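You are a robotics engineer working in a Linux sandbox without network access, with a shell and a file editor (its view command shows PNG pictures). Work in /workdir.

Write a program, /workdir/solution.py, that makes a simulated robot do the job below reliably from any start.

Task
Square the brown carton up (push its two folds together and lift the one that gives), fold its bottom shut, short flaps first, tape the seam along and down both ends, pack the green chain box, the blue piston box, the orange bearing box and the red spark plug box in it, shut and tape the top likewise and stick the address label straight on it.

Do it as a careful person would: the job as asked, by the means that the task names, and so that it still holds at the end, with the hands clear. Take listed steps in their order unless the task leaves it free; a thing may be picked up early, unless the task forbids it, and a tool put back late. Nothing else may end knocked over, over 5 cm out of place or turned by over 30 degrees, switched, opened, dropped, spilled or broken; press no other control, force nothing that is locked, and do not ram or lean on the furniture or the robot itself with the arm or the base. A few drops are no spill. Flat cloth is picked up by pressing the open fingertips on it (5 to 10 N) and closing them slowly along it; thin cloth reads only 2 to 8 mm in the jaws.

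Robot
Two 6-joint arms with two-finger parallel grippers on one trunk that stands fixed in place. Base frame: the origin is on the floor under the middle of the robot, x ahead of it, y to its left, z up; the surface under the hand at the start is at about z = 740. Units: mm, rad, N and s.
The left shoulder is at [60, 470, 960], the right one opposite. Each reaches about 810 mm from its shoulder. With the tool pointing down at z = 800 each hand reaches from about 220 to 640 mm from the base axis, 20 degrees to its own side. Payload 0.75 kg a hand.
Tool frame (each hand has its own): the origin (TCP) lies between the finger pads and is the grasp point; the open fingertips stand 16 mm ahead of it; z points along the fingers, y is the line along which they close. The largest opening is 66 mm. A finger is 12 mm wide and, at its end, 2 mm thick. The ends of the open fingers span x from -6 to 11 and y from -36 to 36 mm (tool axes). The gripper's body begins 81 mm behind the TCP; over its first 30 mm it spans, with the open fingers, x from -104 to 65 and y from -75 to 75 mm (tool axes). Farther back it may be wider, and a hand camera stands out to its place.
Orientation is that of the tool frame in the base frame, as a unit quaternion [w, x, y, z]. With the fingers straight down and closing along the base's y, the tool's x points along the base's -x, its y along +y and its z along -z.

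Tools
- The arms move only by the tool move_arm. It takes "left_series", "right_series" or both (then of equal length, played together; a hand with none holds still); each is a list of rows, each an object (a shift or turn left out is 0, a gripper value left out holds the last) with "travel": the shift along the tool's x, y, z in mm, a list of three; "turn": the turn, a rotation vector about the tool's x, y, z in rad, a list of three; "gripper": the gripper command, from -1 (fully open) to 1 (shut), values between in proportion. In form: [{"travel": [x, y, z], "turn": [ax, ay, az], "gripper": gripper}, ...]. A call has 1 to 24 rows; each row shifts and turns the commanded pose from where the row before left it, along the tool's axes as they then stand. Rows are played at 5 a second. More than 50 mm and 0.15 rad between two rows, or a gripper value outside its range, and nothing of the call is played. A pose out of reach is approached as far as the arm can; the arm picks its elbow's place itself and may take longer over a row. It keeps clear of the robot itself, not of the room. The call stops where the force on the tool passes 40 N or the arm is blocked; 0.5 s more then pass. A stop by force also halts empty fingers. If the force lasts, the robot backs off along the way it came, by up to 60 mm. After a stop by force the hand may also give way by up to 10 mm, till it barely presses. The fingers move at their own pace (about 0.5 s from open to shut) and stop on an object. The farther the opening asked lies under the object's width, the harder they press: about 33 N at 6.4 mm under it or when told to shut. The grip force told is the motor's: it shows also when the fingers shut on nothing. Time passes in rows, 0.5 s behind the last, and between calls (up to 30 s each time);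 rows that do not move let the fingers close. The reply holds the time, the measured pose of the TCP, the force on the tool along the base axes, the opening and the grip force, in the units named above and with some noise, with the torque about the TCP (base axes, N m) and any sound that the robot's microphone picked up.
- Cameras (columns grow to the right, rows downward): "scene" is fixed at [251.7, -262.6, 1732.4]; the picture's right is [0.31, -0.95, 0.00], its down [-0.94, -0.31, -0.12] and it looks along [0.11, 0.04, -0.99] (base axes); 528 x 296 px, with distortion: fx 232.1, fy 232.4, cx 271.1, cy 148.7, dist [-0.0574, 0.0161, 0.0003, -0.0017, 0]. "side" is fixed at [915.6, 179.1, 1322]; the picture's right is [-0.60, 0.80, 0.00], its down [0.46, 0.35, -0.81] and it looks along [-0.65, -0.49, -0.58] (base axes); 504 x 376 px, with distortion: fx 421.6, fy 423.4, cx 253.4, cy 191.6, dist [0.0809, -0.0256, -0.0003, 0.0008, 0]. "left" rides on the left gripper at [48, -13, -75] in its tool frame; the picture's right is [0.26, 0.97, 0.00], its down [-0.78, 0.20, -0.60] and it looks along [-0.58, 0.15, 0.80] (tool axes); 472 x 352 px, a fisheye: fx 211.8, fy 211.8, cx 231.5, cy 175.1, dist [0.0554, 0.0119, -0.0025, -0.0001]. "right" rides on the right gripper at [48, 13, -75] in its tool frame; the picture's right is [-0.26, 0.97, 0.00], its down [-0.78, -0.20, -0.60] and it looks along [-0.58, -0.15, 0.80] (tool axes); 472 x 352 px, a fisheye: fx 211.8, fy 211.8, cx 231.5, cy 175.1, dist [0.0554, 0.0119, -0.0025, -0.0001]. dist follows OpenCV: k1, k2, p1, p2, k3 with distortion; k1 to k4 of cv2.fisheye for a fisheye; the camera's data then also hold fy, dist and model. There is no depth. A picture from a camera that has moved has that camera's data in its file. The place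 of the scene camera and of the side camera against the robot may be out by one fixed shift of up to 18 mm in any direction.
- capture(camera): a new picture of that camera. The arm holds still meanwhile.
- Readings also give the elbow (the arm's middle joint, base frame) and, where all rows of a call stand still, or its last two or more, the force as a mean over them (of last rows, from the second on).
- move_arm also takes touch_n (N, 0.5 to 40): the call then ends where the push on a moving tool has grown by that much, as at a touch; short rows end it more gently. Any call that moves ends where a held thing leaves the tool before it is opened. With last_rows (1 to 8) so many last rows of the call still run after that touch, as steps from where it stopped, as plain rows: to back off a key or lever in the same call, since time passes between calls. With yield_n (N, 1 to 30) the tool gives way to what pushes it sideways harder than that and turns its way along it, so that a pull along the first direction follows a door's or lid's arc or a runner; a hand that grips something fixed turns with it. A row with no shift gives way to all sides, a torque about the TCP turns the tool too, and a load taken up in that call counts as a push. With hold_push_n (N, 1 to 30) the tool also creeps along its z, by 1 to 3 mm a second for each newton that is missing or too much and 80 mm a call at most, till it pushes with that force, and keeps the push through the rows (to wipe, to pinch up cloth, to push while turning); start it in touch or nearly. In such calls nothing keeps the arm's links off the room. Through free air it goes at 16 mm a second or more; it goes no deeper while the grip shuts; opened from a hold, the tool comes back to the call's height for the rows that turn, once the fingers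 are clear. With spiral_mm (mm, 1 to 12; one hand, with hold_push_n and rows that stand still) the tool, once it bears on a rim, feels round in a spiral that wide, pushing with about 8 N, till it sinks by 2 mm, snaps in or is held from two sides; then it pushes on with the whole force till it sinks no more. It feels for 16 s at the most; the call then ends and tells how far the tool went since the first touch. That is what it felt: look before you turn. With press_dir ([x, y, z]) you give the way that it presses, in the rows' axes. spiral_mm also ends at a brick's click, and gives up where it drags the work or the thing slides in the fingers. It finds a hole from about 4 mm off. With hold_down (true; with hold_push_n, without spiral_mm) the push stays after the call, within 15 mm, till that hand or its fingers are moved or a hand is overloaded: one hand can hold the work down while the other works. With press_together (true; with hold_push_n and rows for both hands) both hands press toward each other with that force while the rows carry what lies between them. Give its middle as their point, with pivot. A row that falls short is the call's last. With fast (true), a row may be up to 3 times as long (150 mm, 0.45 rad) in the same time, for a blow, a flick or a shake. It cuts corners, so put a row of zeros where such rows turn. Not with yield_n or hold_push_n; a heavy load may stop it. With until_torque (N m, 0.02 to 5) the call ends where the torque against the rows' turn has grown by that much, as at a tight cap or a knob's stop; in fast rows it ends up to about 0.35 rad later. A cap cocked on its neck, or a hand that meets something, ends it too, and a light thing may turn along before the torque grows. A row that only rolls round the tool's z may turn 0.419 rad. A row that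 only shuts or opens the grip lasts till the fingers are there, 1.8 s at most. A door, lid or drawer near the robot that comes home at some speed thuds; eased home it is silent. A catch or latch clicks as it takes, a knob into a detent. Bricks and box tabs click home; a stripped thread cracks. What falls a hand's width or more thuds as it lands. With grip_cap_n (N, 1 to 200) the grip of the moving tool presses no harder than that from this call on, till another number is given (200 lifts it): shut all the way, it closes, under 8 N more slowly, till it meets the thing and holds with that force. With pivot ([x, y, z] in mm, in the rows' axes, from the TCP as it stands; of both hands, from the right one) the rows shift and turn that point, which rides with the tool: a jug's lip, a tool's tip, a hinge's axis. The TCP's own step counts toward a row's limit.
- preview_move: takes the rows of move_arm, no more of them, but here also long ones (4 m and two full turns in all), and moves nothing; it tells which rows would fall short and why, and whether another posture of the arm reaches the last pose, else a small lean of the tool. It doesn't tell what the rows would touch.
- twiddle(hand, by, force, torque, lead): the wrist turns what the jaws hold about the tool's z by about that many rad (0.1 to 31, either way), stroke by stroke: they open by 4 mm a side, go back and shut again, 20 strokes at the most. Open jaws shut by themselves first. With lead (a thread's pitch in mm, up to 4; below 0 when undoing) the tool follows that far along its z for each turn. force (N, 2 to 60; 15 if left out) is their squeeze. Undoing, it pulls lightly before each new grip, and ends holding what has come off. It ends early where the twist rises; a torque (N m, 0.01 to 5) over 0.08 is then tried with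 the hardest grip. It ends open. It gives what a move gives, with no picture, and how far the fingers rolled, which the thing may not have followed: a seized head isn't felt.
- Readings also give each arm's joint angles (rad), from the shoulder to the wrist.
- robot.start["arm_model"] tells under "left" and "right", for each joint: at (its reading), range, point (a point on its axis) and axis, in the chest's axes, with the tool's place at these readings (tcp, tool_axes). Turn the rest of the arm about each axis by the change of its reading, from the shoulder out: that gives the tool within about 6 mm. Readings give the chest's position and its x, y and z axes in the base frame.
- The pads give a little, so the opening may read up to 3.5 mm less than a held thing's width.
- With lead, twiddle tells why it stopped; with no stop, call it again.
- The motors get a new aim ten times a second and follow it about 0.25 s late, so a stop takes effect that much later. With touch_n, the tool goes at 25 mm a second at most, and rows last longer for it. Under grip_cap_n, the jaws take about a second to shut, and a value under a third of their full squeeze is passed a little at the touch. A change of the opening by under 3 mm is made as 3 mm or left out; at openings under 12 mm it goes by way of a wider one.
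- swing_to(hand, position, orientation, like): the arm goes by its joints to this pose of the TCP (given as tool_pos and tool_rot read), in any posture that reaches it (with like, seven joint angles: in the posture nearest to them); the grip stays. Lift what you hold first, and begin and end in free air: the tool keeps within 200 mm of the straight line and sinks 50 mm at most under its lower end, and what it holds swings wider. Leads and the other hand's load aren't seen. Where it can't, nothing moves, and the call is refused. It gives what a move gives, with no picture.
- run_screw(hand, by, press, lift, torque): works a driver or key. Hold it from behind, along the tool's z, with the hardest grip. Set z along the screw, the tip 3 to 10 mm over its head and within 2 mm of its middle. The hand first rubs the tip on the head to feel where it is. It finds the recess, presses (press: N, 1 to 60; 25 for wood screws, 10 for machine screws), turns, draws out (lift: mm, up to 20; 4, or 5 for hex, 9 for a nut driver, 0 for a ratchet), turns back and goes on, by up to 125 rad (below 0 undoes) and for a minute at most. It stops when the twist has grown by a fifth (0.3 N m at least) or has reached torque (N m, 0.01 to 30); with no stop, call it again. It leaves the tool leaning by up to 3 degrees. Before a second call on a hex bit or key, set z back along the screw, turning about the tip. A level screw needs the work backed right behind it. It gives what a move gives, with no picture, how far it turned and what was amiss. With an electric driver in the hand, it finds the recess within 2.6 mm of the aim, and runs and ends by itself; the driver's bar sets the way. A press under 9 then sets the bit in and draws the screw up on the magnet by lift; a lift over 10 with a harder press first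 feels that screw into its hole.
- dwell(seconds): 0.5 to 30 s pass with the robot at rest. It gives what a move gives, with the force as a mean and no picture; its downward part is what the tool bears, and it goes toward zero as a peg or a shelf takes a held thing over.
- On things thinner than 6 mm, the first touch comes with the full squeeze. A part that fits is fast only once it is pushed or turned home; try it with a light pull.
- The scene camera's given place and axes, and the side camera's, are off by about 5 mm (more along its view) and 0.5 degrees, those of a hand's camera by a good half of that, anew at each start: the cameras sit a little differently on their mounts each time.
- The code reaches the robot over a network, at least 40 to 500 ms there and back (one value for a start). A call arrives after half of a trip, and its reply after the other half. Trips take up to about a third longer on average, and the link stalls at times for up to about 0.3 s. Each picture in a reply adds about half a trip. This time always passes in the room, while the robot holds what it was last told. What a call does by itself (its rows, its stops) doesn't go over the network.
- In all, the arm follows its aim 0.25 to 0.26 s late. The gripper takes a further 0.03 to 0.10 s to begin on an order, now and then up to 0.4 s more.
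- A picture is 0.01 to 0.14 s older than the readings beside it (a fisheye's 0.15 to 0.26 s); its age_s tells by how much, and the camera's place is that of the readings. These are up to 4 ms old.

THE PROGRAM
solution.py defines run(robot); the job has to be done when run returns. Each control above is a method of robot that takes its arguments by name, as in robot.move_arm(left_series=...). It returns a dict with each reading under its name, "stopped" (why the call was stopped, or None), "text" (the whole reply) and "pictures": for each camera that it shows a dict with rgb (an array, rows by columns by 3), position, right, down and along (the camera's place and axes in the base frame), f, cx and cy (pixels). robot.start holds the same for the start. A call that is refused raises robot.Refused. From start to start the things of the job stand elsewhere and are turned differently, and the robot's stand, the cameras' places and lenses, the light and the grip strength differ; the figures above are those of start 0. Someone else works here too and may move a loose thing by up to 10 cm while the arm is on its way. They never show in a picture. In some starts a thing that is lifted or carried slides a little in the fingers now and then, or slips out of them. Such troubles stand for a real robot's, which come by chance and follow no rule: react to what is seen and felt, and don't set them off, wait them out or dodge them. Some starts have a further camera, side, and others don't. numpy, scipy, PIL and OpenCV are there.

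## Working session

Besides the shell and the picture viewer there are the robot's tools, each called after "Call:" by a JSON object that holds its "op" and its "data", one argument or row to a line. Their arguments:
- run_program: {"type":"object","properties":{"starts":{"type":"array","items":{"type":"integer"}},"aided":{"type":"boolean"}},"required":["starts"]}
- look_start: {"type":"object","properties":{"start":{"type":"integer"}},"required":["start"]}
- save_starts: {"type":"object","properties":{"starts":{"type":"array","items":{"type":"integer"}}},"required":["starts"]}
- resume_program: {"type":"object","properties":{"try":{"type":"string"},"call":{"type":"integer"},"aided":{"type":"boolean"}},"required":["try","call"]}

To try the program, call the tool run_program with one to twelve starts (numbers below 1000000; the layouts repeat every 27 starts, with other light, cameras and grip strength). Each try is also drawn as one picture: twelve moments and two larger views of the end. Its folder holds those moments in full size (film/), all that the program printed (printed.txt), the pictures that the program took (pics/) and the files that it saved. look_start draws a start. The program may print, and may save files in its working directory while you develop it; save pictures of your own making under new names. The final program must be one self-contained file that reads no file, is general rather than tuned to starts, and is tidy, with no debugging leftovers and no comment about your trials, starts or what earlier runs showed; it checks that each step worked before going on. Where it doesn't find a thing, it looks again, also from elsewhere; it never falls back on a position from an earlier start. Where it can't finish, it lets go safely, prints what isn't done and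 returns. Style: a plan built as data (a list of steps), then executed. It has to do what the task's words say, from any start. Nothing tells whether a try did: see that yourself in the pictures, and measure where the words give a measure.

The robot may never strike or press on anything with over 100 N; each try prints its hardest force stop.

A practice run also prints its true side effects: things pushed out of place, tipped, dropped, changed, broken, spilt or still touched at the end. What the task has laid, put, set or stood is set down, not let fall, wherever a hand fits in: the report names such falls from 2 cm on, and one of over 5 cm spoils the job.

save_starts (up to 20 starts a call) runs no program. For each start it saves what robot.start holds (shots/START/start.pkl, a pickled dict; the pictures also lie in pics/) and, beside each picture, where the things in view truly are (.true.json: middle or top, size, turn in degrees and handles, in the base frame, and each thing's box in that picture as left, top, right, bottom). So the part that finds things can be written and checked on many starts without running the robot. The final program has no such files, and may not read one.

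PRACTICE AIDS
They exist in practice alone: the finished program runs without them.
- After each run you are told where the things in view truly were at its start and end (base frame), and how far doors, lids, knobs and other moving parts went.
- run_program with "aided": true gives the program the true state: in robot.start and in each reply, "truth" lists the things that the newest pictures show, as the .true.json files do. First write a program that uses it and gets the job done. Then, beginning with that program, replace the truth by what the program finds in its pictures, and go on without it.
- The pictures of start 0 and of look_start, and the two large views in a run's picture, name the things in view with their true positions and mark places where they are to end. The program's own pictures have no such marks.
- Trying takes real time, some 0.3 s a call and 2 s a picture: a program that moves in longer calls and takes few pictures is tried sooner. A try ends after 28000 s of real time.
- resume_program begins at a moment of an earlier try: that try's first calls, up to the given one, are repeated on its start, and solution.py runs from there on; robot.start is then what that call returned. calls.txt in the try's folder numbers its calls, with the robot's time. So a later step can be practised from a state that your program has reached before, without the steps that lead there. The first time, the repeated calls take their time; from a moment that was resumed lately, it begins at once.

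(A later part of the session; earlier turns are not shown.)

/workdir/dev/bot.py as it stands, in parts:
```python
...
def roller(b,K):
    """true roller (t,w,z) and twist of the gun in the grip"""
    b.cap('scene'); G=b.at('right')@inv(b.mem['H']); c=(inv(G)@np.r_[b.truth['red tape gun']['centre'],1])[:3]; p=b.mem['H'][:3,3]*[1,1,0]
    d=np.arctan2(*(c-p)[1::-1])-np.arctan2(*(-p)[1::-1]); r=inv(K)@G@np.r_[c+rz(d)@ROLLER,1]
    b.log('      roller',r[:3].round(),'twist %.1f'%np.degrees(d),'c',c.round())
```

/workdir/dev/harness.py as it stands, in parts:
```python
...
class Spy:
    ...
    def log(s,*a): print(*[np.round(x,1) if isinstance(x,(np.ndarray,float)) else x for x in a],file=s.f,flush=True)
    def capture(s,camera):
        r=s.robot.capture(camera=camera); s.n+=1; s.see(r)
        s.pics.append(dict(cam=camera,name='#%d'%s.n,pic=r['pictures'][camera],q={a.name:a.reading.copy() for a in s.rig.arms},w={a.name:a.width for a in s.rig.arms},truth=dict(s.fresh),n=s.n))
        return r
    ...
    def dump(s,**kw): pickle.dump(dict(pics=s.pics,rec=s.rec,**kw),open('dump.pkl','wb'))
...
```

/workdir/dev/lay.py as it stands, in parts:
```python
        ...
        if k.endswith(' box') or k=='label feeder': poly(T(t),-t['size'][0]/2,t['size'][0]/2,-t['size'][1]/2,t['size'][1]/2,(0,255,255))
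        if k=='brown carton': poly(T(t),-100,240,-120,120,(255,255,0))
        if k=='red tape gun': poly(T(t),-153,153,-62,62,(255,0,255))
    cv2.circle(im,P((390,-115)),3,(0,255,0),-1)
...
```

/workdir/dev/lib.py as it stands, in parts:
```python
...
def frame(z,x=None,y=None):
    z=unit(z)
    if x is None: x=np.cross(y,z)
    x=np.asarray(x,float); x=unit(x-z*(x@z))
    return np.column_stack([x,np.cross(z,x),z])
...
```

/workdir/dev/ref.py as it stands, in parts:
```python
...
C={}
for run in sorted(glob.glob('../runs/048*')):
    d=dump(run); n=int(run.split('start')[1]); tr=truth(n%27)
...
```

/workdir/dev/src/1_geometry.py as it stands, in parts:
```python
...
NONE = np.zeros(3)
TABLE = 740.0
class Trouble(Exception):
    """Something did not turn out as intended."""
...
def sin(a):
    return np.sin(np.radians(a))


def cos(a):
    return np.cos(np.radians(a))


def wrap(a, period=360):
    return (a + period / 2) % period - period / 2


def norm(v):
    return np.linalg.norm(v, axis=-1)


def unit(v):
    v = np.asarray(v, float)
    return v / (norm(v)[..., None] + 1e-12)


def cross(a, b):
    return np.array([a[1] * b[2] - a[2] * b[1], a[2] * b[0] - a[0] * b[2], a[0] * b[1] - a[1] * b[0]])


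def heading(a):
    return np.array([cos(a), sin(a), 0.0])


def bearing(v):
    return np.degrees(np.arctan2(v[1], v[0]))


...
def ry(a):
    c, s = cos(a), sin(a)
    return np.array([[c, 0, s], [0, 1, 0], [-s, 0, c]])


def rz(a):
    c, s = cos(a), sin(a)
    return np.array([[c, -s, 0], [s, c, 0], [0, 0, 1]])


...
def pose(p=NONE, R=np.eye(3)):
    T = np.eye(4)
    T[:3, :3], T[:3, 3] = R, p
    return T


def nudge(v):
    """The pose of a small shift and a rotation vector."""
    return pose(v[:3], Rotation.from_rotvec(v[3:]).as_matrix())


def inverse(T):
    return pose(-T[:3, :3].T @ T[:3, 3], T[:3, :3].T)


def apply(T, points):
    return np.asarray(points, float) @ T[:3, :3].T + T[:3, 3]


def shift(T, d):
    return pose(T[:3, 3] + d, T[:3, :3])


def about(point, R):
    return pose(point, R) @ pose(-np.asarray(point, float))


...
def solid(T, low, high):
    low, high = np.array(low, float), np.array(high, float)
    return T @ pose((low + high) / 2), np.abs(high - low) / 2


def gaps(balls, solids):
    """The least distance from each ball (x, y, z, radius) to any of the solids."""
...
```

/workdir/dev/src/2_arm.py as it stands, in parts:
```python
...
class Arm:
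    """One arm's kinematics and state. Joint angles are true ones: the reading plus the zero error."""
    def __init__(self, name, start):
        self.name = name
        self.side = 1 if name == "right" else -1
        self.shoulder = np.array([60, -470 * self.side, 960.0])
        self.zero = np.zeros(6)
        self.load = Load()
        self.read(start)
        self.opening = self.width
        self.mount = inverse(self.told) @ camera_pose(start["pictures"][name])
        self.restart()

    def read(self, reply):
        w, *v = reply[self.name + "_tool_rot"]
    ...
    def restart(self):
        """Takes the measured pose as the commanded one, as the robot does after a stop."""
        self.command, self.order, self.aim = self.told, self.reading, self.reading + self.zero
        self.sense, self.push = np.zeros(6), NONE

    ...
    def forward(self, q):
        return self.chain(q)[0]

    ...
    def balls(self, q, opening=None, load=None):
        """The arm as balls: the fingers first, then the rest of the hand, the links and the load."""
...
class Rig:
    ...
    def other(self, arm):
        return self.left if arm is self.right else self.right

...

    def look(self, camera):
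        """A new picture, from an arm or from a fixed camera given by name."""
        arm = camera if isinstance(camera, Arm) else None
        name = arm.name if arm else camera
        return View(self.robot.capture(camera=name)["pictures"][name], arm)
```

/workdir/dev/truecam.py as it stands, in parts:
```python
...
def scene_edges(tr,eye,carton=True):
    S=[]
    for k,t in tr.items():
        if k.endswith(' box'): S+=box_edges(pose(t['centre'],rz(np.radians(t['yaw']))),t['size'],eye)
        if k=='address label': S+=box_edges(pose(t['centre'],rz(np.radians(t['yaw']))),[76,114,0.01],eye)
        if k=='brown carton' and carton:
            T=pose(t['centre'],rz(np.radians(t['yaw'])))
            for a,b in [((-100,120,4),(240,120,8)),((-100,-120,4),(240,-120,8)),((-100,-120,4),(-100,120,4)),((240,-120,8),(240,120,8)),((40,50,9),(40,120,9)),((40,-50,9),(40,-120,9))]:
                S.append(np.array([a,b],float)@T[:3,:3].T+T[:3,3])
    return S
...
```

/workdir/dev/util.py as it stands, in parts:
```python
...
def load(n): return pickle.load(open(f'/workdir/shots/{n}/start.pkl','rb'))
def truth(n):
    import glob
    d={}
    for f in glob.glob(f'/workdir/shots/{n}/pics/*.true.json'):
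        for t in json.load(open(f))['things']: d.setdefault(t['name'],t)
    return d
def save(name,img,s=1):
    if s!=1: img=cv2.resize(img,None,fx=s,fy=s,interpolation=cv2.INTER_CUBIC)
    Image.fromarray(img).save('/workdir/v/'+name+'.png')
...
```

```bash
cd /workdir/dev; cat > src/3_view.py <<'E'
# ---------------------------------------------------------------- pictures

def camera_pose(picture):
    R = np.column_stack([picture["right"], picture["down"], picture["along"]])
    return pose(picture["position"], Rotation.from_matrix(R).as_matrix())


def sample(image, pixels):
    """The image's values at any array of pixel places; zero outside it."""
    flat = np.asarray(pixels, np.float32).reshape(-1, 2)
    padded = np.pad(flat, ((0, -len(flat) % 512), (0, 0))).reshape(-1, 512, 2)
    values = cv2.remap(image, padded, None, cv2.INTER_LINEAR).reshape(padded.shape[0] * 512, -1)
    return values[:len(flat)].reshape(pixels.shape[:-1] + image.shape[2:])


def disc(radius):
    return cv2.getStructuringElement(cv2.MORPH_ELLIPSE, (2 * radius + 1, 2 * radius + 1))


class View:
    """A picture from a hand's fisheye camera. Its pose follows the arm's calibration."""

    def __init__(self, picture, arm, other):
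        self.arm, self.reading = arm, arm.reading
        self.focal = np.array([picture["f"], picture["fy"]])
        self.centre = np.array([picture["cx"], picture["cy"]])
        self.lens = np.array(picture["dist"])
        self.rgb = np.asarray(picture["rgb"])
        self.lab = cv2.GaussianBlur(cv2.cvtColor(self.rgb.astype(np.float32) / 255, cv2.COLOR_RGB2Lab), (0, 0), 0.8)
        self.dark = (self.lab[..., 0] < 36) & (norm(self.lab[..., 1:]) < 12)
        self.hiding = other.balls(other.reading + other.zero)
        self.update()

    def update(self):
        """Works out the camera's pose, and which pixels show the room rather than the robot."""
        self.pose = self.arm.forward(self.reading + self.arm.zero) @ self.arm.mount
        free = np.pad(~self.arm.blind[3:-3, 3:-3], 3).astype(np.uint8)
        for ball in self.hiding:
            radius = (ball[3] + 6) / norm(ball[:3] - self.pose[:3, 3]) * self.focal[0]
            cv2.circle(free, tuple(int(c) for c in self.project(ball[:3]).clip(-999, 999)), int(radius), 0, -1)
        self.free = free.astype(np.float32)

    def project(self, points):
        Q = (points - self.pose[:3, 3]) @ self.pose[:3, :3]
        r = np.hypot(Q[..., 0], Q[..., 1]) + 1e-9
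        angle = np.minimum(np.arctan2(r, Q[..., 2]), 1.9)
        return Q[..., :2] * (angle * self.stretch(angle) / r)[..., None] * self.focal + self.centre

    def stretch(self, angle):
        k, a = self.lens, angle * angle
        return 1 + a * (k[0] + a * (k[1] + a * (k[2] + a * k[3])))

    def rays(self, pixels):
        """The directions of pixels, in the camera's frame."""
        m = (pixels - self.centre) / self.focal
        angle = r = norm(m) + 1e-9
        for _ in range(12):
            angle = r / self.stretch(angle)
        return np.concatenate([m * (np.sin(angle) / r)[..., None], np.cos(angle)[..., None]], -1)


def level_grid(x, y, z, step):
    """The points of a level plane, x along the rows and y along the columns."""
    xs, ys = np.arange(*x, step), np.arange(*y, step)
    return np.stack(np.broadcast_arrays(xs[:, None], ys[None, :], float(z)), -1)


# ---------------------------------------------------------------- calibration

ZERO_SPREAD = np.radians([1.0, 0.8, 1.0, 2.5, 1.8, 2.5])
MOUNT_SPREAD = np.array([2, 2, 2, 0.005, 0.005, 0.005])


def landmarks(view):
    """Striking spots of a view as seen from above: places on the table, rays and descriptors."""
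    grid = level_grid((150, 850), (-700, 560), TABLE + 12, 1.5)
    pixels = view.project(grid)
    usable = (sample(view.free, pixels) > 0.99) & (norm(grid - view.pose[:3, 3]) < 560)
    grey = cv2.GaussianBlur(sample(view.rgb[..., 1].astype(np.float32), pixels), (0, 0), 0.8)
    grey = np.clip(np.log(grey + 12) * 110 - 360, 0, 255).astype(np.uint8)
    sift = cv2.SIFT_create(contrastThreshold=0.012, edgeThreshold=8)
    found = sift.detect(grey, cv2.erode(usable.astype(np.uint8), disc(4)))
    upright = {k.pt: cv2.KeyPoint(*k.pt, k.size, 0, k.response, k.octave) for k in found if k.size < 24}
    spots, descriptors = sift.compute(grey, list(upright.values()))
    if len(spots) < 3:
        return None
    places = sample(grid.astype(np.float32), np.array([k.pt for k in spots]))
    return places, view.rays(view.project(places)), descriptors


def matches(views):
    """Pairs of rays that look at the same spot: the two views' numbers and the two rays."""
    marks, pairs = [landmarks(view) for view in views], []
    for i, j in combinations([i for i, m in enumerate(marks) if m], 2):
        (p, a, d), (q, b, e) = marks[i], marks[j]
        unlike = np.sqrt(np.maximum((d * d).sum(1)[:, None] + (e * e).sum(1) - 2 * d @ e.T, 0))
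        unlike[norm(p[:, None] - q) > 90] = 500
        for m, n in enumerate(unlike.argmin(1)):
            if unlike[m, n] < min(0.75 * np.partition(unlike[m], 1)[1], 300) and unlike[:, n].argmin() == m:
                pairs.append((i, j, a[m], b[n]))
    return [np.array(column) for column in zip(*pairs)]


def calibrate(arms, views):
    """Finds the joints' zero errors and the cameras' mounts that make matching rays meet."""
    i, j, a, b = matches(views)
    mounts = [arm.mount for arm in arms]
    spread = np.tile(np.r_[ZERO_SPREAD, MOUNT_SPREAD], 2)

    def misses(x):
        for arm, mount, part in zip(arms, mounts, np.split(x * spread, 2)):
            arm.zero, arm.mount = part[:6], mount @ nudge(part[6:])
        T = np.array([v.arm.forward(v.reading + v.arm.zero) @ v.arm.mount for v in views])
        u, w = np.einsum("nab,nb->na", T[i, :3, :3], a), np.einsum("nab,nb->na", T[j, :3, :3], b)
        p, q = T[i, :3, 3] + u * ((TABLE + 12 - T[i, 2, 3]) / u[:, 2])[:, None], \
            T[j, :3, 3] + w * ((TABLE + 12 - T[j, 2, 3]) / w[:, 2])[:, None]
        parallax = u / u[:, 2:] - w / w[:, 2:]
        height = ((q - p) * parallax).sum(1) / ((parallax ** 2).sum(1) + 1e-4)
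        return np.cross(unit(parallax), p - q)[:, 2], height + TABLE + 12, norm(parallax), p+u/u[:,2:]*height[:,None]

    x = np.zeros(24)
    for scale in (12, 6, 3, 1.5, 1):
        across, height, lever, _ = misses(x)
        astray = (height - np.clip(height, TABLE, TABLE + 80)) * lever
        weight = 1 / (1 + (across ** 2 + astray ** 2) / (2 * scale) ** 2) / scale

        def residuals(x):
            across, height, lever, _ = misses(x)
            return np.r_[across * weight, x, (height - TABLE - 15) * lever * weight * scale / 60]
        x = least_squares(residuals, x, max_nfev=6).x
    out = misses(x)
    for view in views:
        view.update()
    return out,i,j


E
python3 - <<'E'
import re
s=open('/workdir/dev/src/2_arm.py').read()
s=s.replace('''        self.restart()

    def read''','''        self.blind = np.zeros(np.shape(start["pictures"][name]["rgb"])[:2], bool)
        self.restart()

    def read''')
s=s[:s.index('    def look(self, camera):')]+'''    def look(self, arm):
        return View(self.robot.capture(camera=arm.name)["pictures"][arm.name], arm, self.other(arm))


'''
open('/workdir/dev/src/2_arm.py','w').write(s)
E
cat > off.py <<'E'
"""offline helpers: rebuild views from a dump"""
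import glob,sys,time,util
exec(''.join(open(f).read() for f in sorted(glob.glob('/workdir/dev/src/*.py'))))
np.set_printoptions(suppress=True,precision=1,linewidth=200)
def replay(run,sel=None):
    d=util.dump(run); A={h:Arm(h,d['start']) for h in ('left','right')}; V=[]; tr=util.truth(int(run.split('start')[1])%27)
    for p in d['pics']:
        if p['cam'] in A and (sel is None or len(V)<sel):
            tr.update(p['truth'])
            for h in A: A[h].reading=p['q'][h]
            V.append(View(p['pic'],A[p['cam']],A['left' if p['cam']=='right' else 'right']))
    return list(A.values()),V,tr
def composite(V,z,step=1.5,x=(150,850),y=(-700,450)):
    g=level_grid(x,y,z,step); S=0;W=1e-6
    for v in V:
        px=v.project(g); w=(sample(v.free,px)>.99)*(300/norm(g-v.pose[:3,3]))**6; S=S+sample(v.rgb.astype(np.float32),px)*w[...,None]; W=W+w
    return (S/W[...,None]).astype(np.uint8)[::-1,::-1].copy()
E
cat > t2.py <<'E'
from off import *
import pickle
R=pickle.load(open('ref.pkl','rb')); ims=[]
for run in sorted(glob.glob('../runs/048*')):
    t=time.time(); A,V,tr=replay(run); n=int(run.split('start')[1])
    for a in A: a.blind=cv2.dilate(np.all([v.dark for v in V if v.arm is a],0).astype(np.uint8),disc(3))>0
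    for v in V: v.update()
    (ac,h,lv,P),i,j=calibrate(A,V); ok=np.abs(ac)<2
    on=np.abs((apply(inverse(pose(tr['brown carton']['centre'],rz(tr['brown carton']['yaw']))),P)-[70,0,0])[:,:2])<[165,115]; on=on.all(1)&ok&(lv>.3)
    print(n,len(ac),ok.sum(),'cross',(ok&((i+j)%2==1)).sum(),'rms %.2f'%ac[ok].std(),'carton z',on.sum(),np.percentile(h[on],[25,50,75]),'%.1fs'%(time.time()-t))
    for a in A: print('    ',a.name,np.degrees(a.zero),np.degrees(R[n,a.name][:6]))
    ims.append(composite(V,750))
util.save('a',util.grid(ims[:4],2))
E
python3 t2.py
```

```text
27 1279 1062 cross 303 rms 0.72 carton z 299 [751.  751.5 752. ] 3.3s
     left [ 1.8  0.1 -0.3 -4.6 -0.1 -0.3] [ 1.9  0.6 -1.  -4.7  0.5 -0.1]
     right [-0.4  0.3 -0.2  0.5  0.6  0.9] [-0.9  0.6  0.   1.4  0.  -0.1]
29 1341 1088 cross 261 rms 0.82 carton z 309 [746.5 747.4 748.2] 3.2s
     left [ 0.2  0.5 -0.4  0.7 -0.1 -1. ] [-0.4  0.1 -0.3  1.1  0.4 -1.1]
     right [-0.3  0.1  0.6 -0.7  0.9  0.8] [-0.3  1.4 -0.7 -0.2  1.   0.2]
30 580 440 cross 128 rms 0.78 carton z 66 [739.8 742.1 743.9] 2.7s
     left [-0.   0.3  0.4  0.  -0.9 -2. ] [ 0.1  1.  -1.7 -0.   1.  -1.7]
     right [ 1.7  1.1 -0.5 -4.5 -0.4  3.4] [ 1.3  0.7 -1.9 -3.7  1.   2.2]
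31 1298 1055 cross 292 rms 0.73 carton z 303 [749.4 750.  750.7] 3.0s
     left [-0.6 -0.2  0.3  1.   0.3 -2.2] [ 0.  -1.7 -0.5  0.3  1.8 -1.5]
     right [ 1.1  0.2  0.  -2.2 -0.6  0.5] [ 1.1  0.9 -0.8 -2.7 -0.6  0.9]
34 680 519 cross 123 rms 0.82 carton z 196 [752.4 753.  753.7] 2.7s
     left [-0.3  0.  -0.5 -0.6  0.9  1.9] [-0.3  0.6 -0.6 -0.1  0.8  1.6]
     right [-0.4 -0.3  0.3  1.7 -1.6 -0.3] [-0.8 -0.   0.7  2.2 -2.3 -0.7]
37 1316 957 cross 318 rms 0.79 carton z 126 [750.7 751.8 753. ] 3.5s
     left [ 0.1 -0.3  0.5 -1.6 -0.9  0.4] [ 0.4  0.1 -0.3 -1.4  0.   0. ]
     right [ 1.4  0.1 -0.3 -2.7 -1.8  0.8] [ 0.8 -0.8  0.4 -1.7 -1.   0.3]
47 797 586 cross 127 rms 0.79 carton z 168 [750.5 751.5 752.2] 3.0s
     left [-0.9  0.1  0.   2.  -0.1 -0.8] [-0.8  0.3  0.6  2.4 -0.4 -1.3]
     right [ 0.4  0.   0.1 -0.9 -1.6  4.5] [ 0.9 -0.2  0.7 -1.1 -2.1  4.8]
49 710 551 cross 115 rms 0.81 carton z 66 [748.5 750.2 751.5] 3.0s
     left [-1.  -0.4  0.   2.5  1.4 -2.9] [-0.9  0.6 -1.7  2.5  2.7 -2.7]
     right [ 0.5 -0.1  0.3 -1.4 -0.3 -4.4] [ 0.6  0.5 -0.6 -1.5  0.2 -4.5]
```

View /workdir/v/a.png

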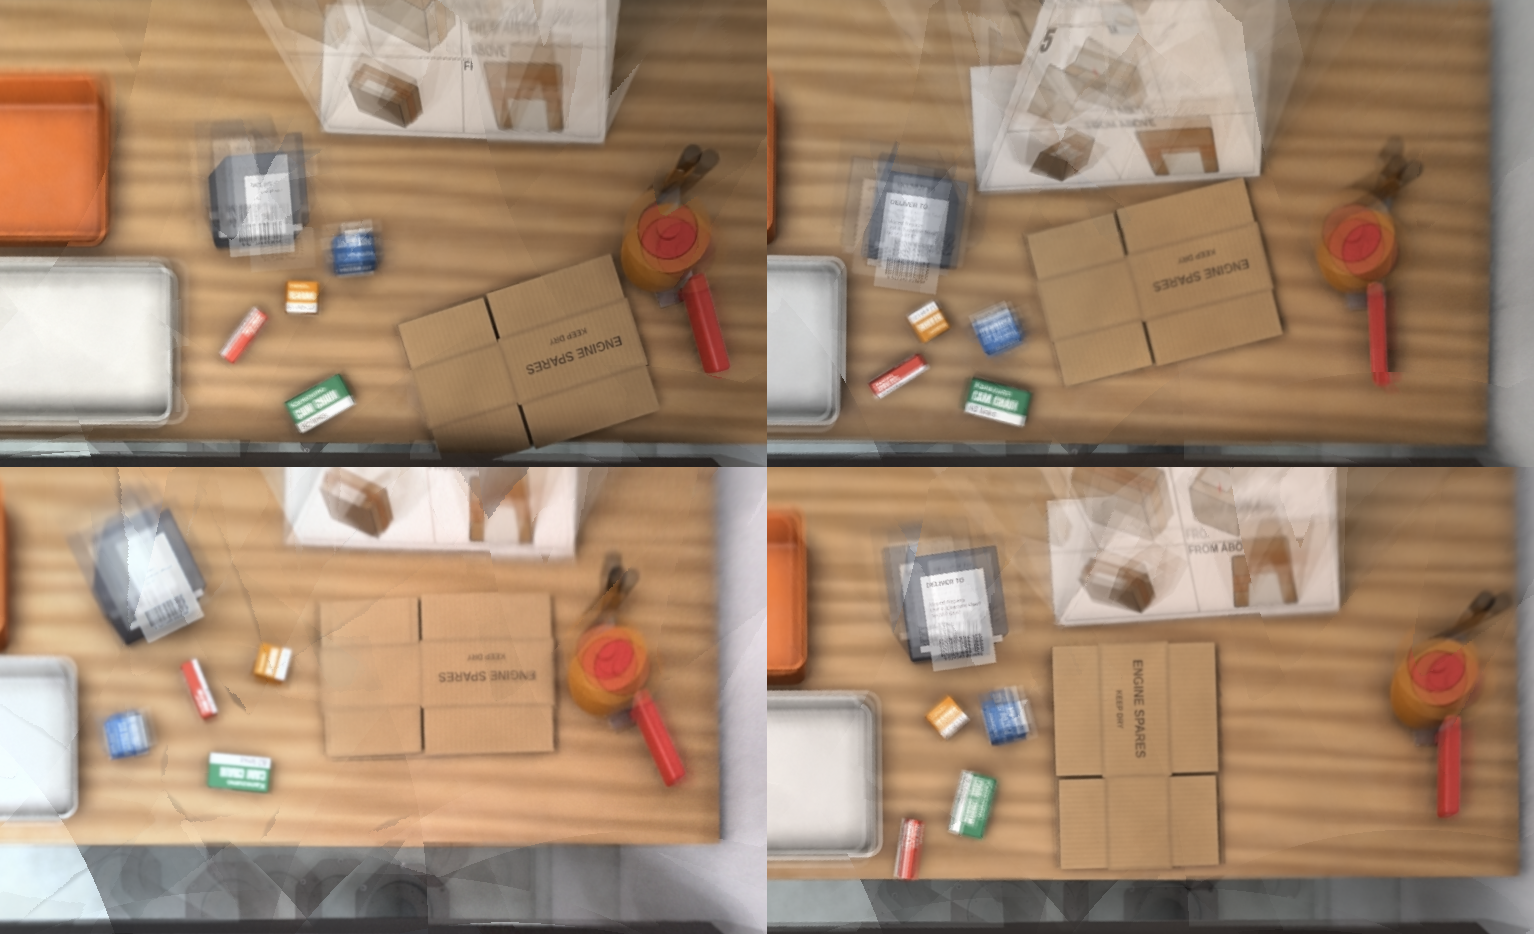

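```bash
cd /workdir/dev; cat > t3.py <<'E'
from off import *
import pickle
np.set_printoptions(suppress=True,precision=2,linewidth=200)
S={}; C={}
for run in sorted(glob.glob('../runs/048*')):
    A,V,tr=replay(run); n=int(run.split('start')[1])
    for a in A: a.blind=cv2.dilate(np.all([v.dark for v in V if v.arm is a],0).astype(np.uint8),disc(3))>0
    for v in V: v.update()
    calibrate(A,V); C[n]=[(a.zero,a.mount,a.blind) for a in A]
    for v in V:
        L=np.log(cv2.GaussianBlur(v.rgb.astype(np.float32),(0,0),.7)+8); F=np.dstack([L[...,0]-L[...,1],L[...,2]-L[...,1],L.mean(2)])
        px=v.project(level_grid((370,560),(-600,300),TABLE,8)); ok=sample(v.free,px)>.99; w=np.median(sample(F,px)[ok],0)
        S.setdefault('woodabs',[]).append(w[None]); S.setdefault('wood',[]).append((sample(F,px)[ok]-w))
        def add(k,T,x,y,z):
            g=apply(T,level_grid(x,y,0,2)); g[...,2]=z; px=v.project(g); ok=(sample(v.free,px)>.99)&(norm(g-v.pose[:3,3])<420)
            S.setdefault(k,[]).append(sample(F,px)[ok]-w)
        for k,t in tr.items():
            T=pose(t['centre'],rz(t['yaw'])) if 'centre' in t and 'yaw' in t else None
            if k.endswith(' box'): h=np.array(t['size'])/2-5; add(k,T,(-h[0],h[0]),(-h[1],h[1]),740+t['size'][2])
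            if k=='address label': add(k,T,(-33,33),(-50,50),815); add('feeder',T,(45,55),(-20,50),815)
            if k=='brown carton': add(k,T,(-90,30),(-110,110),750)
            if k=='red tape gun': add('handle',T,(-140,-45),(-22,-14),784); add('hub',T,(20,50),(-6,22),798); add('roll',T,(76,84),(0,16),795)
pickle.dump(C,open('c48.pkl','wb'))
for k,v in S.items():
    v=np.concatenate(v); print('%-20s'%k,*[np.percentile(v[:,i],[5,25,50,75,95]) for i in range(3)])
E
python3 t3.py
```

```text
woodabs              [0.16 0.2  0.22 0.24 0.26] [-0.35 -0.33 -0.3  -0.28 -0.21] [4.75 4.87 4.95 5.06 5.21]
wood                 [-0.2  -0.01  0.    0.02  0.22] [-0.07 -0.02  0.    0.02  0.27] [-0.59 -0.13  0.    0.08  0.29]
brown carton         [-0.03 -0.02 -0.01 -0.    0.  ] [-0.02 -0.01 -0.    0.01  0.02] [-0.04  0.02  0.06  0.1   0.17]
green chain box      [-0.67 -0.45 -0.34 -0.25 -0.18] [0.02 0.13 0.19 0.25 0.3 ] [-0.17  0.12  0.32  0.48  0.63]
blue piston box      [-0.59 -0.46 -0.34 -0.25 -0.19] [0.25 0.32 0.44 0.56 0.67] [-0.13  0.06  0.29  0.48  0.62]
orange bearing box   [-0.21 -0.17 -0.1   0.01  0.15] [-0.4  -0.12  0.08  0.19  0.29] [0.02 0.22 0.39 0.52 0.63]
red spark plug box   [-0.19 -0.08  0.05  0.38  0.61] [0.08 0.15 0.21 0.25 0.28] [-0.15  0.02  0.28  0.42  0.58]
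address label        [-0.25 -0.22 -0.21 -0.2  -0.19] [0.23 0.28 0.3  0.31 0.34] [0.21 0.4  0.55 0.65 0.7 ]
feeder               [-0.26 -0.25 -0.24 -0.22 -0.16] [0.3  0.35 0.37 0.38 0.39] [-0.47 -0.39 -0.33 -0.29 -0.21]
handle               [0.55 0.68 0.71 0.73 0.75] [0.17 0.2  0.22 0.23 0.24] [-0.55 -0.38 -0.33 -0.28 -0.19]
hub                  [0.68 0.71 0.73 0.76 0.81] [0.19 0.21 0.22 0.24 0.25] [-0.64 -0.45 -0.39 -0.33 -0.19]
roll                 [0.14 0.15 0.17 0.25 0.62] [-0.41 -0.32 -0.28 -0.23  0.03] [-0.55 -0.39 -0.24 -0.19 -0.08]
```

```bash
cd /workdir/dev; cat > src/3_view.py <<'E'
# ---------------------------------------------------------------- pictures

def camera_pose(picture):
    R = np.column_stack([picture["right"], picture["down"], picture["along"]])
    return pose(picture["position"], Rotation.from_matrix(R).as_matrix())


def sample(image, pixels):
    """The image's values at any array of pixel places; zero outside it."""
    flat = np.asarray(pixels, np.float32).reshape(-1, 2)
    padded = np.pad(flat, ((0, -len(flat) % 512), (0, 0))).reshape(-1, 512, 2)
    values = cv2.remap(image, padded, None, cv2.INTER_LINEAR).reshape(padded.shape[0] * 512, -1)
    return values[:len(flat)].reshape(pixels.shape[:-1] + image.shape[2:])


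def disc(radius):
    return cv2.getStructuringElement(cv2.MORPH_ELLIPSE, (2 * radius + 1, 2 * radius + 1))


def ramp(value, zero, one):
    return np.clip((value - zero) / (one - zero), 0, 1)


def level_grid(x, y, z, step):
    """The points of a level plane, x along the rows and y along the columns."""
    xs, ys = np.arange(*x, step), np.arange(*y, step)
    return np.stack(np.broadcast_arrays(xs[:, None], ys[None, :], float(z)), -1)


# What a pixel looks like, from the logs of its red and blue shares and its brightness against the table's.
LOOKS = {
    "foreign": lambda r, b, v: ramp(np.hypot(r, b), 0.05, 0.25),
    "green": lambda r, b, v: ramp(r, -0.24, -0.4) * ramp(b, 0.33, 0.24),
    "blue": lambda r, b, v: ramp(r, -0.26, -0.4) * ramp(b, 0.34, 0.46),
    "orange": lambda r, b, v: ramp(b, -0.04, -0.2),
    "red": lambda r, b, v: ramp(r, 0.1, 0.6) * ramp(b, -0.05, 0.08),
    "white": lambda r, b, v: ramp(np.hypot(r + 0.21, b - 0.3), 0.2, 0.1) * ramp(v, -0.2, 0.4),
    "grey": lambda r, b, v: ramp(np.hypot(r + 0.23, b - 0.35), 0.22, 0.12) * ramp(v, 0.15, -0.15),
    "ink": lambda r, b, v: ramp(cv2.morphologyEx(v, cv2.MORPH_BLACKHAT, disc(5)), 0.08, 0.5)
    * ramp(cv2.dilate(np.hypot(r, b), disc(4)), 0.3, 0.18),
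    "shade": lambda r, b, v: 3 * np.dstack([r, b, v]),
}


class View:
    """A picture from a hand's fisheye camera. Its pose follows the arm's calibration."""

    def __init__(self, picture, arm, other):
        self.arm, self.reading = arm, arm.reading
        self.focal = np.array([picture["f"], picture["fy"]])
        self.centre = np.array([picture["cx"], picture["cy"]])
        self.lens = np.array(picture["dist"])
        logs = np.log(cv2.GaussianBlur(np.asarray(picture["rgb"], np.float32), (0, 0), 0.7) + 8)
        self.tones = np.dstack([logs[..., 0] - logs[..., 1], logs[..., 2] - logs[..., 1], logs.mean(2)])
        self.hiding = other.balls(other.reading + other.zero)
        self.known = {}
        self.update()

    def update(self):
        """Works out the camera's pose, and which pixels show the room rather than the robot."""
        self.pose = self.arm.forward(self.reading + self.arm.zero) @ self.arm.mount
        self.eye = self.pose[:3, 3]
        free = np.pad(~self.arm.blind[3:-3, 3:-3], 3).astype(np.uint8)
        for ball in self.hiding:
            radius = (ball[3] + 6) / norm(ball[:3] - self.eye) * self.focal[0]
            cv2.circle(free, tuple(int(c) for c in self.project(ball[:3]).clip(-999, 999)), int(radius), 0, -1)
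        self.free = free * np.uint8(255)

    def looks(self, kind):
        if kind not in self.known:
            channels = [np.ascontiguousarray(c) for c in np.moveaxis(self.tones - self.arm.table_tones, 2, 0)]
            self.known[kind] = LOOKS[kind](*channels).astype(np.float32)
        return self.known[kind]

    def shows(self, pixels):
        return sample(self.free, pixels) == 255

    def project(self, points):
        Q = (points - self.eye) @ self.pose[:3, :3]
        r = np.hypot(Q[..., 0], Q[..., 1]) + 1e-9
        angle = np.minimum(np.arctan2(r, Q[..., 2]), 1.9)
        return Q[..., :2] * (angle * self.stretch(angle) / r)[..., None] * self.focal + self.centre

    def stretch(self, angle):
        k, a = self.lens, angle * angle
        return 1 + a * (k[0] + a * (k[1] + a * (k[2] + a * k[3])))

    def rays(self, pixels):
        """The directions of pixels, in the camera's frame."""
        m = (pixels - self.centre) / self.focal
        angle = r = norm(m) + 1e-9
        for _ in range(12):
            angle = r / self.stretch(angle)
        return np.concatenate([m * (np.sin(angle) / r)[..., None], np.cos(angle)[..., None]], -1)


def learn_camera(arm, views):
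    """Learns which pixels the open hand covers, and the table's colour as this camera gives it."""
    views = [view for view in views if view.arm is arm]
    dark = [(view.tones[..., 2] < 4.55) & (norm(view.tones[..., :2]) < 0.25) for view in views]
    hand = cv2.morphologyEx(np.all(dark, 0).astype(np.uint8), cv2.MORPH_CLOSE, disc(4))
    arm.blind = cv2.dilate(cv2.morphologyEx(hand, cv2.MORPH_OPEN, disc(1)), disc(3)) > 0
    tones = []
    for view in views:
        view.update()
        pixels = view.project(level_grid((370, 560), (-600, 300), TABLE, 8))
        tones.append(sample(view.tones, pixels)[view.shows(pixels)])
    arm.table_tones = np.median(np.vstack(tones), 0)


def from_above(views, kinds, grid):
    """How much each point of a grid looks like each kind; near views count most, unseen points not at all."""
    totals, weights = dict.fromkeys(kinds, 0), 0.01
    for view in views:
        pixels = view.project(grid)
        weight = view.shows(pixels) * (300 / norm(grid - view.eye)) ** 5
        weights = weights + weight
        for kind in totals:
            totals[kind] = totals[kind] + weight * sample(view.looks(kind), pixels)
    return {kind: (total / weights).astype(np.float32) for kind, total in totals.items()}


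def spot(views, zones, height, x, y, turns, step=2.5, taken=()):
    """Where on the table a pattern fits best, and how well. A zone is (kind, weight, x range, y range)."""
    size = int(max(np.hypot(np.abs(xs).max(), np.abs(ys).max()) for _, _, xs, ys in zones) / step) + 1
    border = np.array([-size, size]) * step
    grid = level_grid(x + border, y + border, TABLE + height, step)
    maps = from_above(views, [zone[0] for zone in zones], grid)
    grid = grid[size:-size, size:-size]
    barred = gaps(np.dstack([grid, np.zeros(grid.shape[:2])]), taken) < 5
    offsets = level_grid(border + [0, step / 2], border + [0, step / 2], 0, step)
    best = -np.inf, None
    for turn in turns:
        local, kernels = offsets @ rz(turn), dict.fromkeys(maps, 0)
        for kind, weight, *ranges in zones:
            inside = np.prod([ramp(np.minimum(local[..., i] - low, high - local[..., i]), -step / 2, step / 2)
                              for i, (low, high) in enumerate(ranges)], 0)
            kernels[kind] = kernels[kind] + weight * inside / inside.sum()
        score = sum(cv2.filter2D(maps[kind], -1, kernel.astype(np.float32)) for kind, kernel in kernels.items())
        score = score[size:-size, size:-size] - 9 * barred
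        if score.max() > best[0]:
            best = score.max(), pose(grid.reshape(-1, 3)[score.argmax()] - height * Z, rz(turn))
    return best


def edges(solids, step=6):
    """Points along the edges of the solids, and the edges' directions. Card has no thickness here."""
    points, directions = [], []
    for T, half in solids:
        half = np.where(half < 2.5, 0, half)
        for axis in np.flatnonzero(half):
            along, count = np.eye(3)[axis], int(2 * half[axis] / step) + 1
            line = np.outer(np.linspace(-1, 1, count + 2)[1:-1] * half[axis], along)
            for corner in {tuple(half * signs * (1 - along) + 0.0) for signs in product((-1, 1), repeat=3)}:
                points.append(apply(T, line + corner))
                directions.append(np.tile(T[:3, axis], (count, 1)))
    points, directions = np.vstack(points), np.vstack(directions)
    first = np.unique(np.round(points / 3), axis=0, return_index=True)[1]
    return points[first], directions[first]


def hidden(points, eye, solids):
    """Which points cannot be seen from the eye for the solids."""
    covered = np.zeros(len(points), bool)
    for T, half in solids:
        half, start = np.maximum(half - 2, 0.01), apply(inverse(T), points)
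        way = unit(apply(inverse(T), eye) - start) + 1e-9
        a, b = (-half - start) / way, (half - start) / way
        covered |= np.minimum(np.maximum(a, b).min(1), norm(points - eye)) > np.maximum(np.minimum(a, b).max(1), 4)
    return covered


class Outline:
    """The edges of something as the views should show them, to be tried at small shifts and turns."""

    def __init__(self, views, kind, lines, solids):
        self.kind, self.parts = kind, []
        points, directions = lines
        self.middle = points.mean(0)
        for view in views:
            pixels = view.project(points)
            seen = ~hidden(points, view.eye, solids) & view.shows(pixels)
            if seen.any():
                along = view.project(points[seen] + directions[seen]) - pixels[seen]
                self.parts.append((view, points[seen], unit(along)[:, ::-1] * [-1, 1], norm(along)))
        self.length = sum(part[3].sum() for part in self.parts)

    def placing(self, x, y, turn):
        return shift(about(self.middle, rz(turn)), (x, y, 0))

    def contrast(self, trials, blur):
        """The mean contrast across the edges, from 0 to 1, for rows of (x, y, turn)."""
        total = np.zeros(len(trials))
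        c, s = cos(trials[:, 2:]), sin(trials[:, 2:])
        for view, points, across, weights in self.parts:
            x, y, z = (points - self.middle).T
            pixels = view.project(self.middle + np.dstack(np.broadcast_arrays(
                c * x - s * y + trials[:, :1], s * x + c * y + trials[:, 1:2], z)))
            image = cv2.GaussianBlur(view.looks(self.kind), (0, 0), 0.6 * blur)
            step = sample(image, pixels + blur * across) - sample(image, pixels - blur * across)
            step = norm(step) if step.ndim == 3 else np.abs(step)
            total += (step / (step + 0.3) * view.shows(pixels)) @ weights
        return total / (self.length + 1)

    def fit(self, reach, turn):
        """The shift and turn, within these, that lay the edges best on the pictures, and the contrast there."""
        best, spread = np.zeros(3), np.array([reach, reach, turn], float)
        pattern = np.array(list(product(np.linspace(-1, 1, 7), repeat=3)))
        while spread[0] > 1:
            trials = best + pattern * spread
            best = trials[self.contrast(trials, np.clip(spread[0] / 4, 1, 3)).argmax()]
            spread *= 0.45
        return self.placing(*best), self.contrast(best[None], 1.2)[0]


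# ---------------------------------------------------------------- calibration

SPREAD = np.r_[np.radians([1.0, 0.8, 1.0, 2.5, 1.8, 2.5]), [2] * 3, [0.005] * 3]


def landmarks(view):
    """Striking spots of a view as seen from above: their places on the table, rays and descriptors."""
    grid = level_grid((150, 850), (-700, 560), TABLE + 12, 1.5)
    pixels = view.project(grid)
    usable = view.shows(pixels) & (norm(grid - view.eye) < 560)
    grey = cv2.GaussianBlur(sample(view.tones, pixels)[..., 2], (0, 0), 0.5)
    grey = np.clip(grey * 110 - 360, 0, 255).astype(np.uint8)
    sift = cv2.SIFT_create(contrastThreshold=0.012, edgeThreshold=8)
    found = sift.detect(grey, cv2.erode(usable.astype(np.uint8), disc(4)))
    upright = {k.pt: cv2.KeyPoint(*k.pt, k.size, 0, k.response, k.octave) for k in found if k.size < 24}
    if len(upright) < 3:
        return None
    spots, descriptors = sift.compute(grey, list(upright.values()))
    places = sample(grid.astype(np.float32), np.array([k.pt for k in spots]))
    return places, view.rays(view.project(places)), descriptors


class Calibration:
    """Finds the joints' zero errors and the cameras' mounts that make the rays to the same spots meet."""

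    def __init__(self, arms, views):
        self.arms, self.views, self.mounts = arms, views, [arm.mount for arm in arms]
        self.errors = np.zeros(2 * len(SPREAD))
        marks, pairs = [landmarks(view) for view in views], []
        for i, j in combinations([i for i, mark in enumerate(marks) if mark], 2):
            (p, a, d), (q, b, e) = marks[i], marks[j]
            unlike = np.sqrt(np.maximum((d * d).sum(1)[:, None] + (e * e).sum(1) - 2 * d @ e.T, 0))
            unlike[norm(p[:, None] - q) > 90] = 500
            pairs += [(i, a[m], j, b[n]) for m, n in enumerate(unlike.argmin(1))
                      if unlike[m, n] < min(0.75 * np.partition(unlike[m], 1)[1], 300) and unlike[:, n].argmin() == m]
        if len(pairs) < 60:
            raise Trouble("the pictures of the table have too little in common")
        self.pairs = [np.array(column) for column in zip(*pairs)]

    def meet(self, errors):
        """For each pair of rays: by how much they miss each other, where they meet, and their parallax."""
        for arm, mount, part in zip(self.arms, self.mounts, np.split(errors, 2)):
            arm.zero, arm.mount = (part * SPREAD)[:6], mount @ nudge((part * SPREAD)[6:])
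        poses = np.array([view.arm.forward(view.reading + view.arm.zero) @ view.arm.mount for view in self.views])
        slopes, feet = [], []
        for numbers, rays in (self.pairs[:2], self.pairs[2:]):
            way = np.einsum("nab,nb->na", poses[numbers, :3, :3], rays)
            slopes.append(way / way[:, 2:])
            feet.append(poses[numbers, :3, 3] + slopes[-1] * (TABLE - poses[numbers, 2:3, 3]))
        parallax, gap = slopes[0] - slopes[1], feet[1] - feet[0]
        rise = (gap * parallax).sum(1) / ((parallax ** 2).sum(1) + 1e-4)
        return np.cross(unit(parallax), gap)[:, 2], feet[0] + slopes[0] * rise[:, None], norm(parallax)

    def refine(self, scales, tops=()):
        """Spots that lie on one of the tops, which are solids, must also come out at its height."""
        for scale in scales:
            miss, points, lever = self.meet(self.errors)
            level, trust = np.full(len(miss), TABLE + 15), np.full(len(miss), scale / 60)
            for T, half in tops:
                on = (np.abs(apply(inverse(T), points) - half * Z) < [half[0], half[1], 6 * scale]).all(1)
                level[on], trust[on] = T[2, 3] + half[2], 0.7
            astray = (points[:, 2] - points[:, 2].clip(TABLE, TABLE + 80)) * lever
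            weight = 1 / (1 + (miss ** 2 + astray ** 2) / (2 * scale) ** 2) / scale

            def residuals(errors):
                miss, points, lever = self.meet(errors)
                return np.r_[miss * weight, (points[:, 2] - level) * lever * weight * trust, errors]
            self.errors = least_squares(residuals, self.errors, max_nfev=6).x
        miss = self.meet(self.errors)[0]
        for view in self.views:
            view.update()
        if np.mean(np.abs(miss) < 3) < 0.45:
            raise Trouble("the pictures of the table do not agree")


E
cat > src/4_things.py <<'E'
# ---------------------------------------------------------------- the things on the table

ANYWHERE = (190, 700), (-660, 380)


@dataclass(eq=False)
class Thing:
    """A rigid thing. Its frame lies on what it stands on; parts are pairs of opposite corners."""
    name: str
    parts: list
    zones: list
    height: float
    turns: np.ndarray
    least: float
    edged: str = None
    pose: np.ndarray = None

    def solids(self, T=None):
        return [solid(self.pose if T is None else T, *part) for part in self.parts]

    def lines(self, T):
        return edges(self.solids(T)[:1], 4)

    def find(self, views, area=ANYWHERE, taken=()):
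        """Looks for the thing in the views; keeps its pose and returns True if they show it."""
        score, T = spot(views, self.zones, self.height, *area, self.turns, taken=taken)
        self.score=score
        if score < self.least:
            return False
        if self.edged:
            T = Outline(views, self.edged, self.lines(T), self.solids(T) + list(taken)).fit(6, 6)[0] @ T
        self.pose = T
        return True

    @property
    def place(self):
        return self.pose[:3, 3]

    @property
    def turn(self):
        return bearing(self.pose[:3, 0])


def rim(kind, weight, x, y, gap, width):
    """Four zones round a rectangle with half sizes x and y."""
    near, far = np.array([x, y]) + gap, np.array([x, y]) + gap + width
    return [(kind, weight / 4, (near[0], far[0]), (-y, y)), (kind, weight / 4, (-far[0], -near[0]), (-y, y)),
            (kind, weight / 4, (-x, x), (near[1], far[1])), (kind, weight / 4, (-x, x), (-far[1], -near[1]))]


def small_box(name, length, width, height):
    x, y, colour = length / 2, width / 2, name.split()[0]
    zones = [(colour, 1.5, (-x, x), (-y, y)), ("foreign", 1, (-x, x), (-y, y)), ("grey", -1, (-x, x), (-y, y)),
             *rim(colour, -2, x, y, 6, 12), *rim("foreign", -1, x, y, 1, 10)]
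    turns = np.arange(0, 90 if length == width else 180, 6)
    return Thing(name, [((-x, -y, 0), (x, y, height))], zones, height, turns, 0.75, "foreign")


class Gun(Thing):
    """The tape gun on its side: x runs from the handle to the roller."""

    def lines(self, T):
        angles = np.arange(0, 360, 8)
        hub = apply(T, [(35.3, 8.5, 58) + 32 * heading(a) for a in angles])
        points, directions = edges(self.solids(T)[:1], 4)
        return np.vstack([points, hub]), np.vstack([directions, [heading(a + 90) @ T[:3, :3].T for a in angles]])


def tape_gun():
    parts = [((-153, -28, 14), (-34, -8, 44)), ((-14, -41, 0), (85, 58, 58)), ((85, -62, 2), (153, -15, 56))]
    zones = [("red", 1, (-150, -38), (-28, -8)), ("red", -0.5, (-150, -45), (-48, -36)),
             ("red", -0.5, (-150, -45), (0, 12)), ("red", 1, (10, 60), (-16, 33)),
             ("orange", 0.3, (72, 88), (-12, 28)), ("orange", 0.3, (15, 55), (46, 60))]
    return Gun("tape gun", parts, zones, 52, np.arange(-60, 61, 4), 1.1, "red")


def address_label():
    """The label on its feeder: x runs from the overhanging end to the far end."""
    parts = [((-57, -38, 74.9), (57, 38, 75.1)), ((-33, -60, 0), (85, 60, 74))]
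    zones = [("white", 1, (-57, 57), (-38, 38)), ("white", -0.5, (-80, -60), (-38, 38)),
             ("grey", 0.35, (-28, 80), (42, 58)), ("grey", 0.35, (-28, 80), (-58, -42)),
             ("grey", 0.3, (61, 82), (-40, 40))]
    return Thing("address label", parts, zones, 75, np.arange(-60, 61, 4), 0.9, "white")


def flat_carton():
    """x runs from the fold that stays down to the one that gives; the bottom flaps are on the -y side."""
    zones = [("ink", 0.5, (37, 43), (52, 118)), ("ink", 0.5, (37, 43), (-118, -52)),
             ("ink", 0.15, (-95, 235), (47, 53)), ("ink", 0.15, (-95, 235), (-53, -47)),
             ("ink", 1, (62, 218), (-18, 0)), ("ink", -1, (-90, 28), (-40, 40)),
             ("ink", -0.5, (52, 230), (60, 112)), ("ink", -0.5, (52, 230), (-112, -60)),
             ("foreign", -0.5, (-95, 235), (-115, 115))]
    return Thing("flat carton", [((-100, -120, 0), (240, 120, 12.5))], zones, 11, np.arange(-180, 180, 3), 0.25)


class Poster(Thing):
    """The leaflet that leans back behind the work place; its frame is at its foot."""

    def solids(self, T=None):
        return [solid(self.pose @ pose(R=ry(18)), (0, -212, 0), (100, 212, 290))]


def poster():
    zones = [("white", 1, (0, 25), (-205, 205)), ("white", -1, (-25, 0), (-205, 205)),
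             ("white", -0.3, (0, 20), (220, 260)), ("white", -0.3, (0, 20), (-260, -220))]
    return Poster("leaflet", [], zones, 4, np.arange(-24, 25, 3), 0.25)


def table_edge(views):
    grid = level_grid((150, 460), (-560, 240), TABLE, 3)
    foreign = np.median(from_above(views, ["foreign"], grid)["foreign"], 1)
    return grid[np.argmax(np.cumsum(foreign - 0.5)), 0, 0]


E
python3 - <<'E'
s=open('/workdir/dev/src/2_arm.py').read()
s=s.replace('''bool)
        self.restart()''','''bool)
        self.table_tones = NONE
        self.restart()''')
open('/workdir/dev/src/2_arm.py','w').write(s)
s=open('/workdir/dev/off.py').read()
s=s.replace("    return list(A.values())","            V[-1].rgb=p['pic']['rgb']\n    return list(A.values())").replace("(sample(v.free,px)>.99)","v.shows(px)")
open('/workdir/dev/off.py','w').write(s)
E
cat > t2.py <<'E'
from off import *
for run in sorted(glob.glob('../runs/'+sys.argv[1]+'*')):
    t=time.time(); A,V,tr=replay(run,12); n=int(run.split('start')[1])
    for a in A: learn_camera(a,V)
    C=Calibration(A,V); C.refine((12,6,3,1.5))
    T=[tape_gun(),address_label(),flat_carton(),small_box('green chain box',90,50,22),small_box('blue piston box',54,54,42),small_box('orange bearing box',46,46,20),small_box('red spark plug box',85,24,24)]
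    for k in range(2):
        taken=[]
        for th in T:
            area=ANYWHERE if k==0 or th.pose is None else [np.array([-15,15])+c for c in th.place[:2]]
            if th.find(V,area,taken): taken+=th.solids()
        if k==0: C.refine((3,2,1.5,1),[th.solids()[0] for th in T[1:] if th.pose is not None])
    o=[]
    for th,k,per,dy in zip(T,['red tape gun','address label','brown carton']+[x.name for x in T[3:]],(360,360,360,180,90,90,180),(0,90,0,0,0,0,0)):
        o.append('%s %.2f'%(th.name[:3],th.score)+(' --' if th.pose is None or k not in tr else '[%.0f %.0f %.1f]'%(*(th.place-tr[k]['centre'])[:2],wrap(th.turn-tr[k]['yaw']-dy,per))))
    p=poster(); p.find(V,((520,800),(-350,100)))
    print(n,*o,'| post %.2f'%p.score,p.place[:2].round() if p.pose is not None else None,'edge',table_edge(V),'%.0fs'%(time.time()-t))
E
python3 t2.py 048
```

```text
27 tap 2.42[-0 1 2.0] add 1.91[1 -1 -0.1] fla 0.82[0 -1 0.0] gre 1.50[-0 -1 -0.1] blu 1.02[0 -0 0.0] ora 1.05[2 -1 0.0] red 1.19[1 -0 0.6] | post 0.72 [ 648. -242.] edge 180.0 13s
29 tap 2.36[-2 -1 -0.4] add 1.89[0 -2 0.0] fla 0.86[-2 -2 0.0] gre 1.45[-2 -1 0.5] blu 1.33[-1 -2 -0.4] ora 1.07[-1 -1 -1.5] red 1.32[-1 -2 0.0] | post 0.67 [575. -80.] edge 177.0 13s
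30 tap 2.40[1 2 2.5] add 1.74[0 -1 0.0] fla 0.66[1 -2 1.0] gre 1.58[1 -0 0.9] blu 1.22[1 0 -0.4] ora 0.76[-1 -2 -6.5] red 0.88[-100 -709 -10.4] | post 0.71 [ 738. -192.] edge 279.0 13s
31 tap 2.41[2 6 1.9] add 1.86[-2 2 0.0] fla 0.78[0 -0 2.0] gre 1.61[-2 -0 0.6] blu 1.22[-2 2 0.0] ora 1.10[-1 1 0.1] red 1.04[-1 -1 0.9] | post 0.71 [ 630. -202.] edge 228.0 14s
34 tap 2.44[4 5 2.0] add 1.69[2 2 0.5] fla 0.68[7 1 -1.0] gre 1.58[4 3 0.6] blu 0.99[5 3 -0.7] ora 0.80[3 3 0.9] red 0.98[3 1 0.4] | post 0.71 [ 705. -180.] edge 231.0 13s
37 tap 2.41[8 5 1.9] add 1.88[4 4 0.9] fla 0.64[9 4 -1.0] gre 1.56[5 2 -0.1] blu 1.25[4 3 0.3] ora 0.96[4 3 1.0] red 1.15[6 3 -0.4] | post 0.70 [ 735. -260.] edge 282.0 14s
47 tap 2.27[7 5 2.7] add 1.76[5 2 -0.5] fla 0.95[5 2 1.0] gre 1.36[3 2 1.3] blu 0.98[3 1 -0.4] ora 1.06[3 1 -0.3] red 0.97[75 -684 54.4] | post 0.43 [ 675. -135.] edge 330.0 13s
49 tap 2.36[-2 4 1.9] add 1.85[0 -0 0.1] fla 0.79[0 1 0.0] gre 1.52[-1 0 0.4] blu 1.13[-0 -0 0.0] ora 1.01[0 0 -1.3] red 1.15[-2 -1 0.9] | post 0.65 [ 682. -305.] edge 225.0 13s
```

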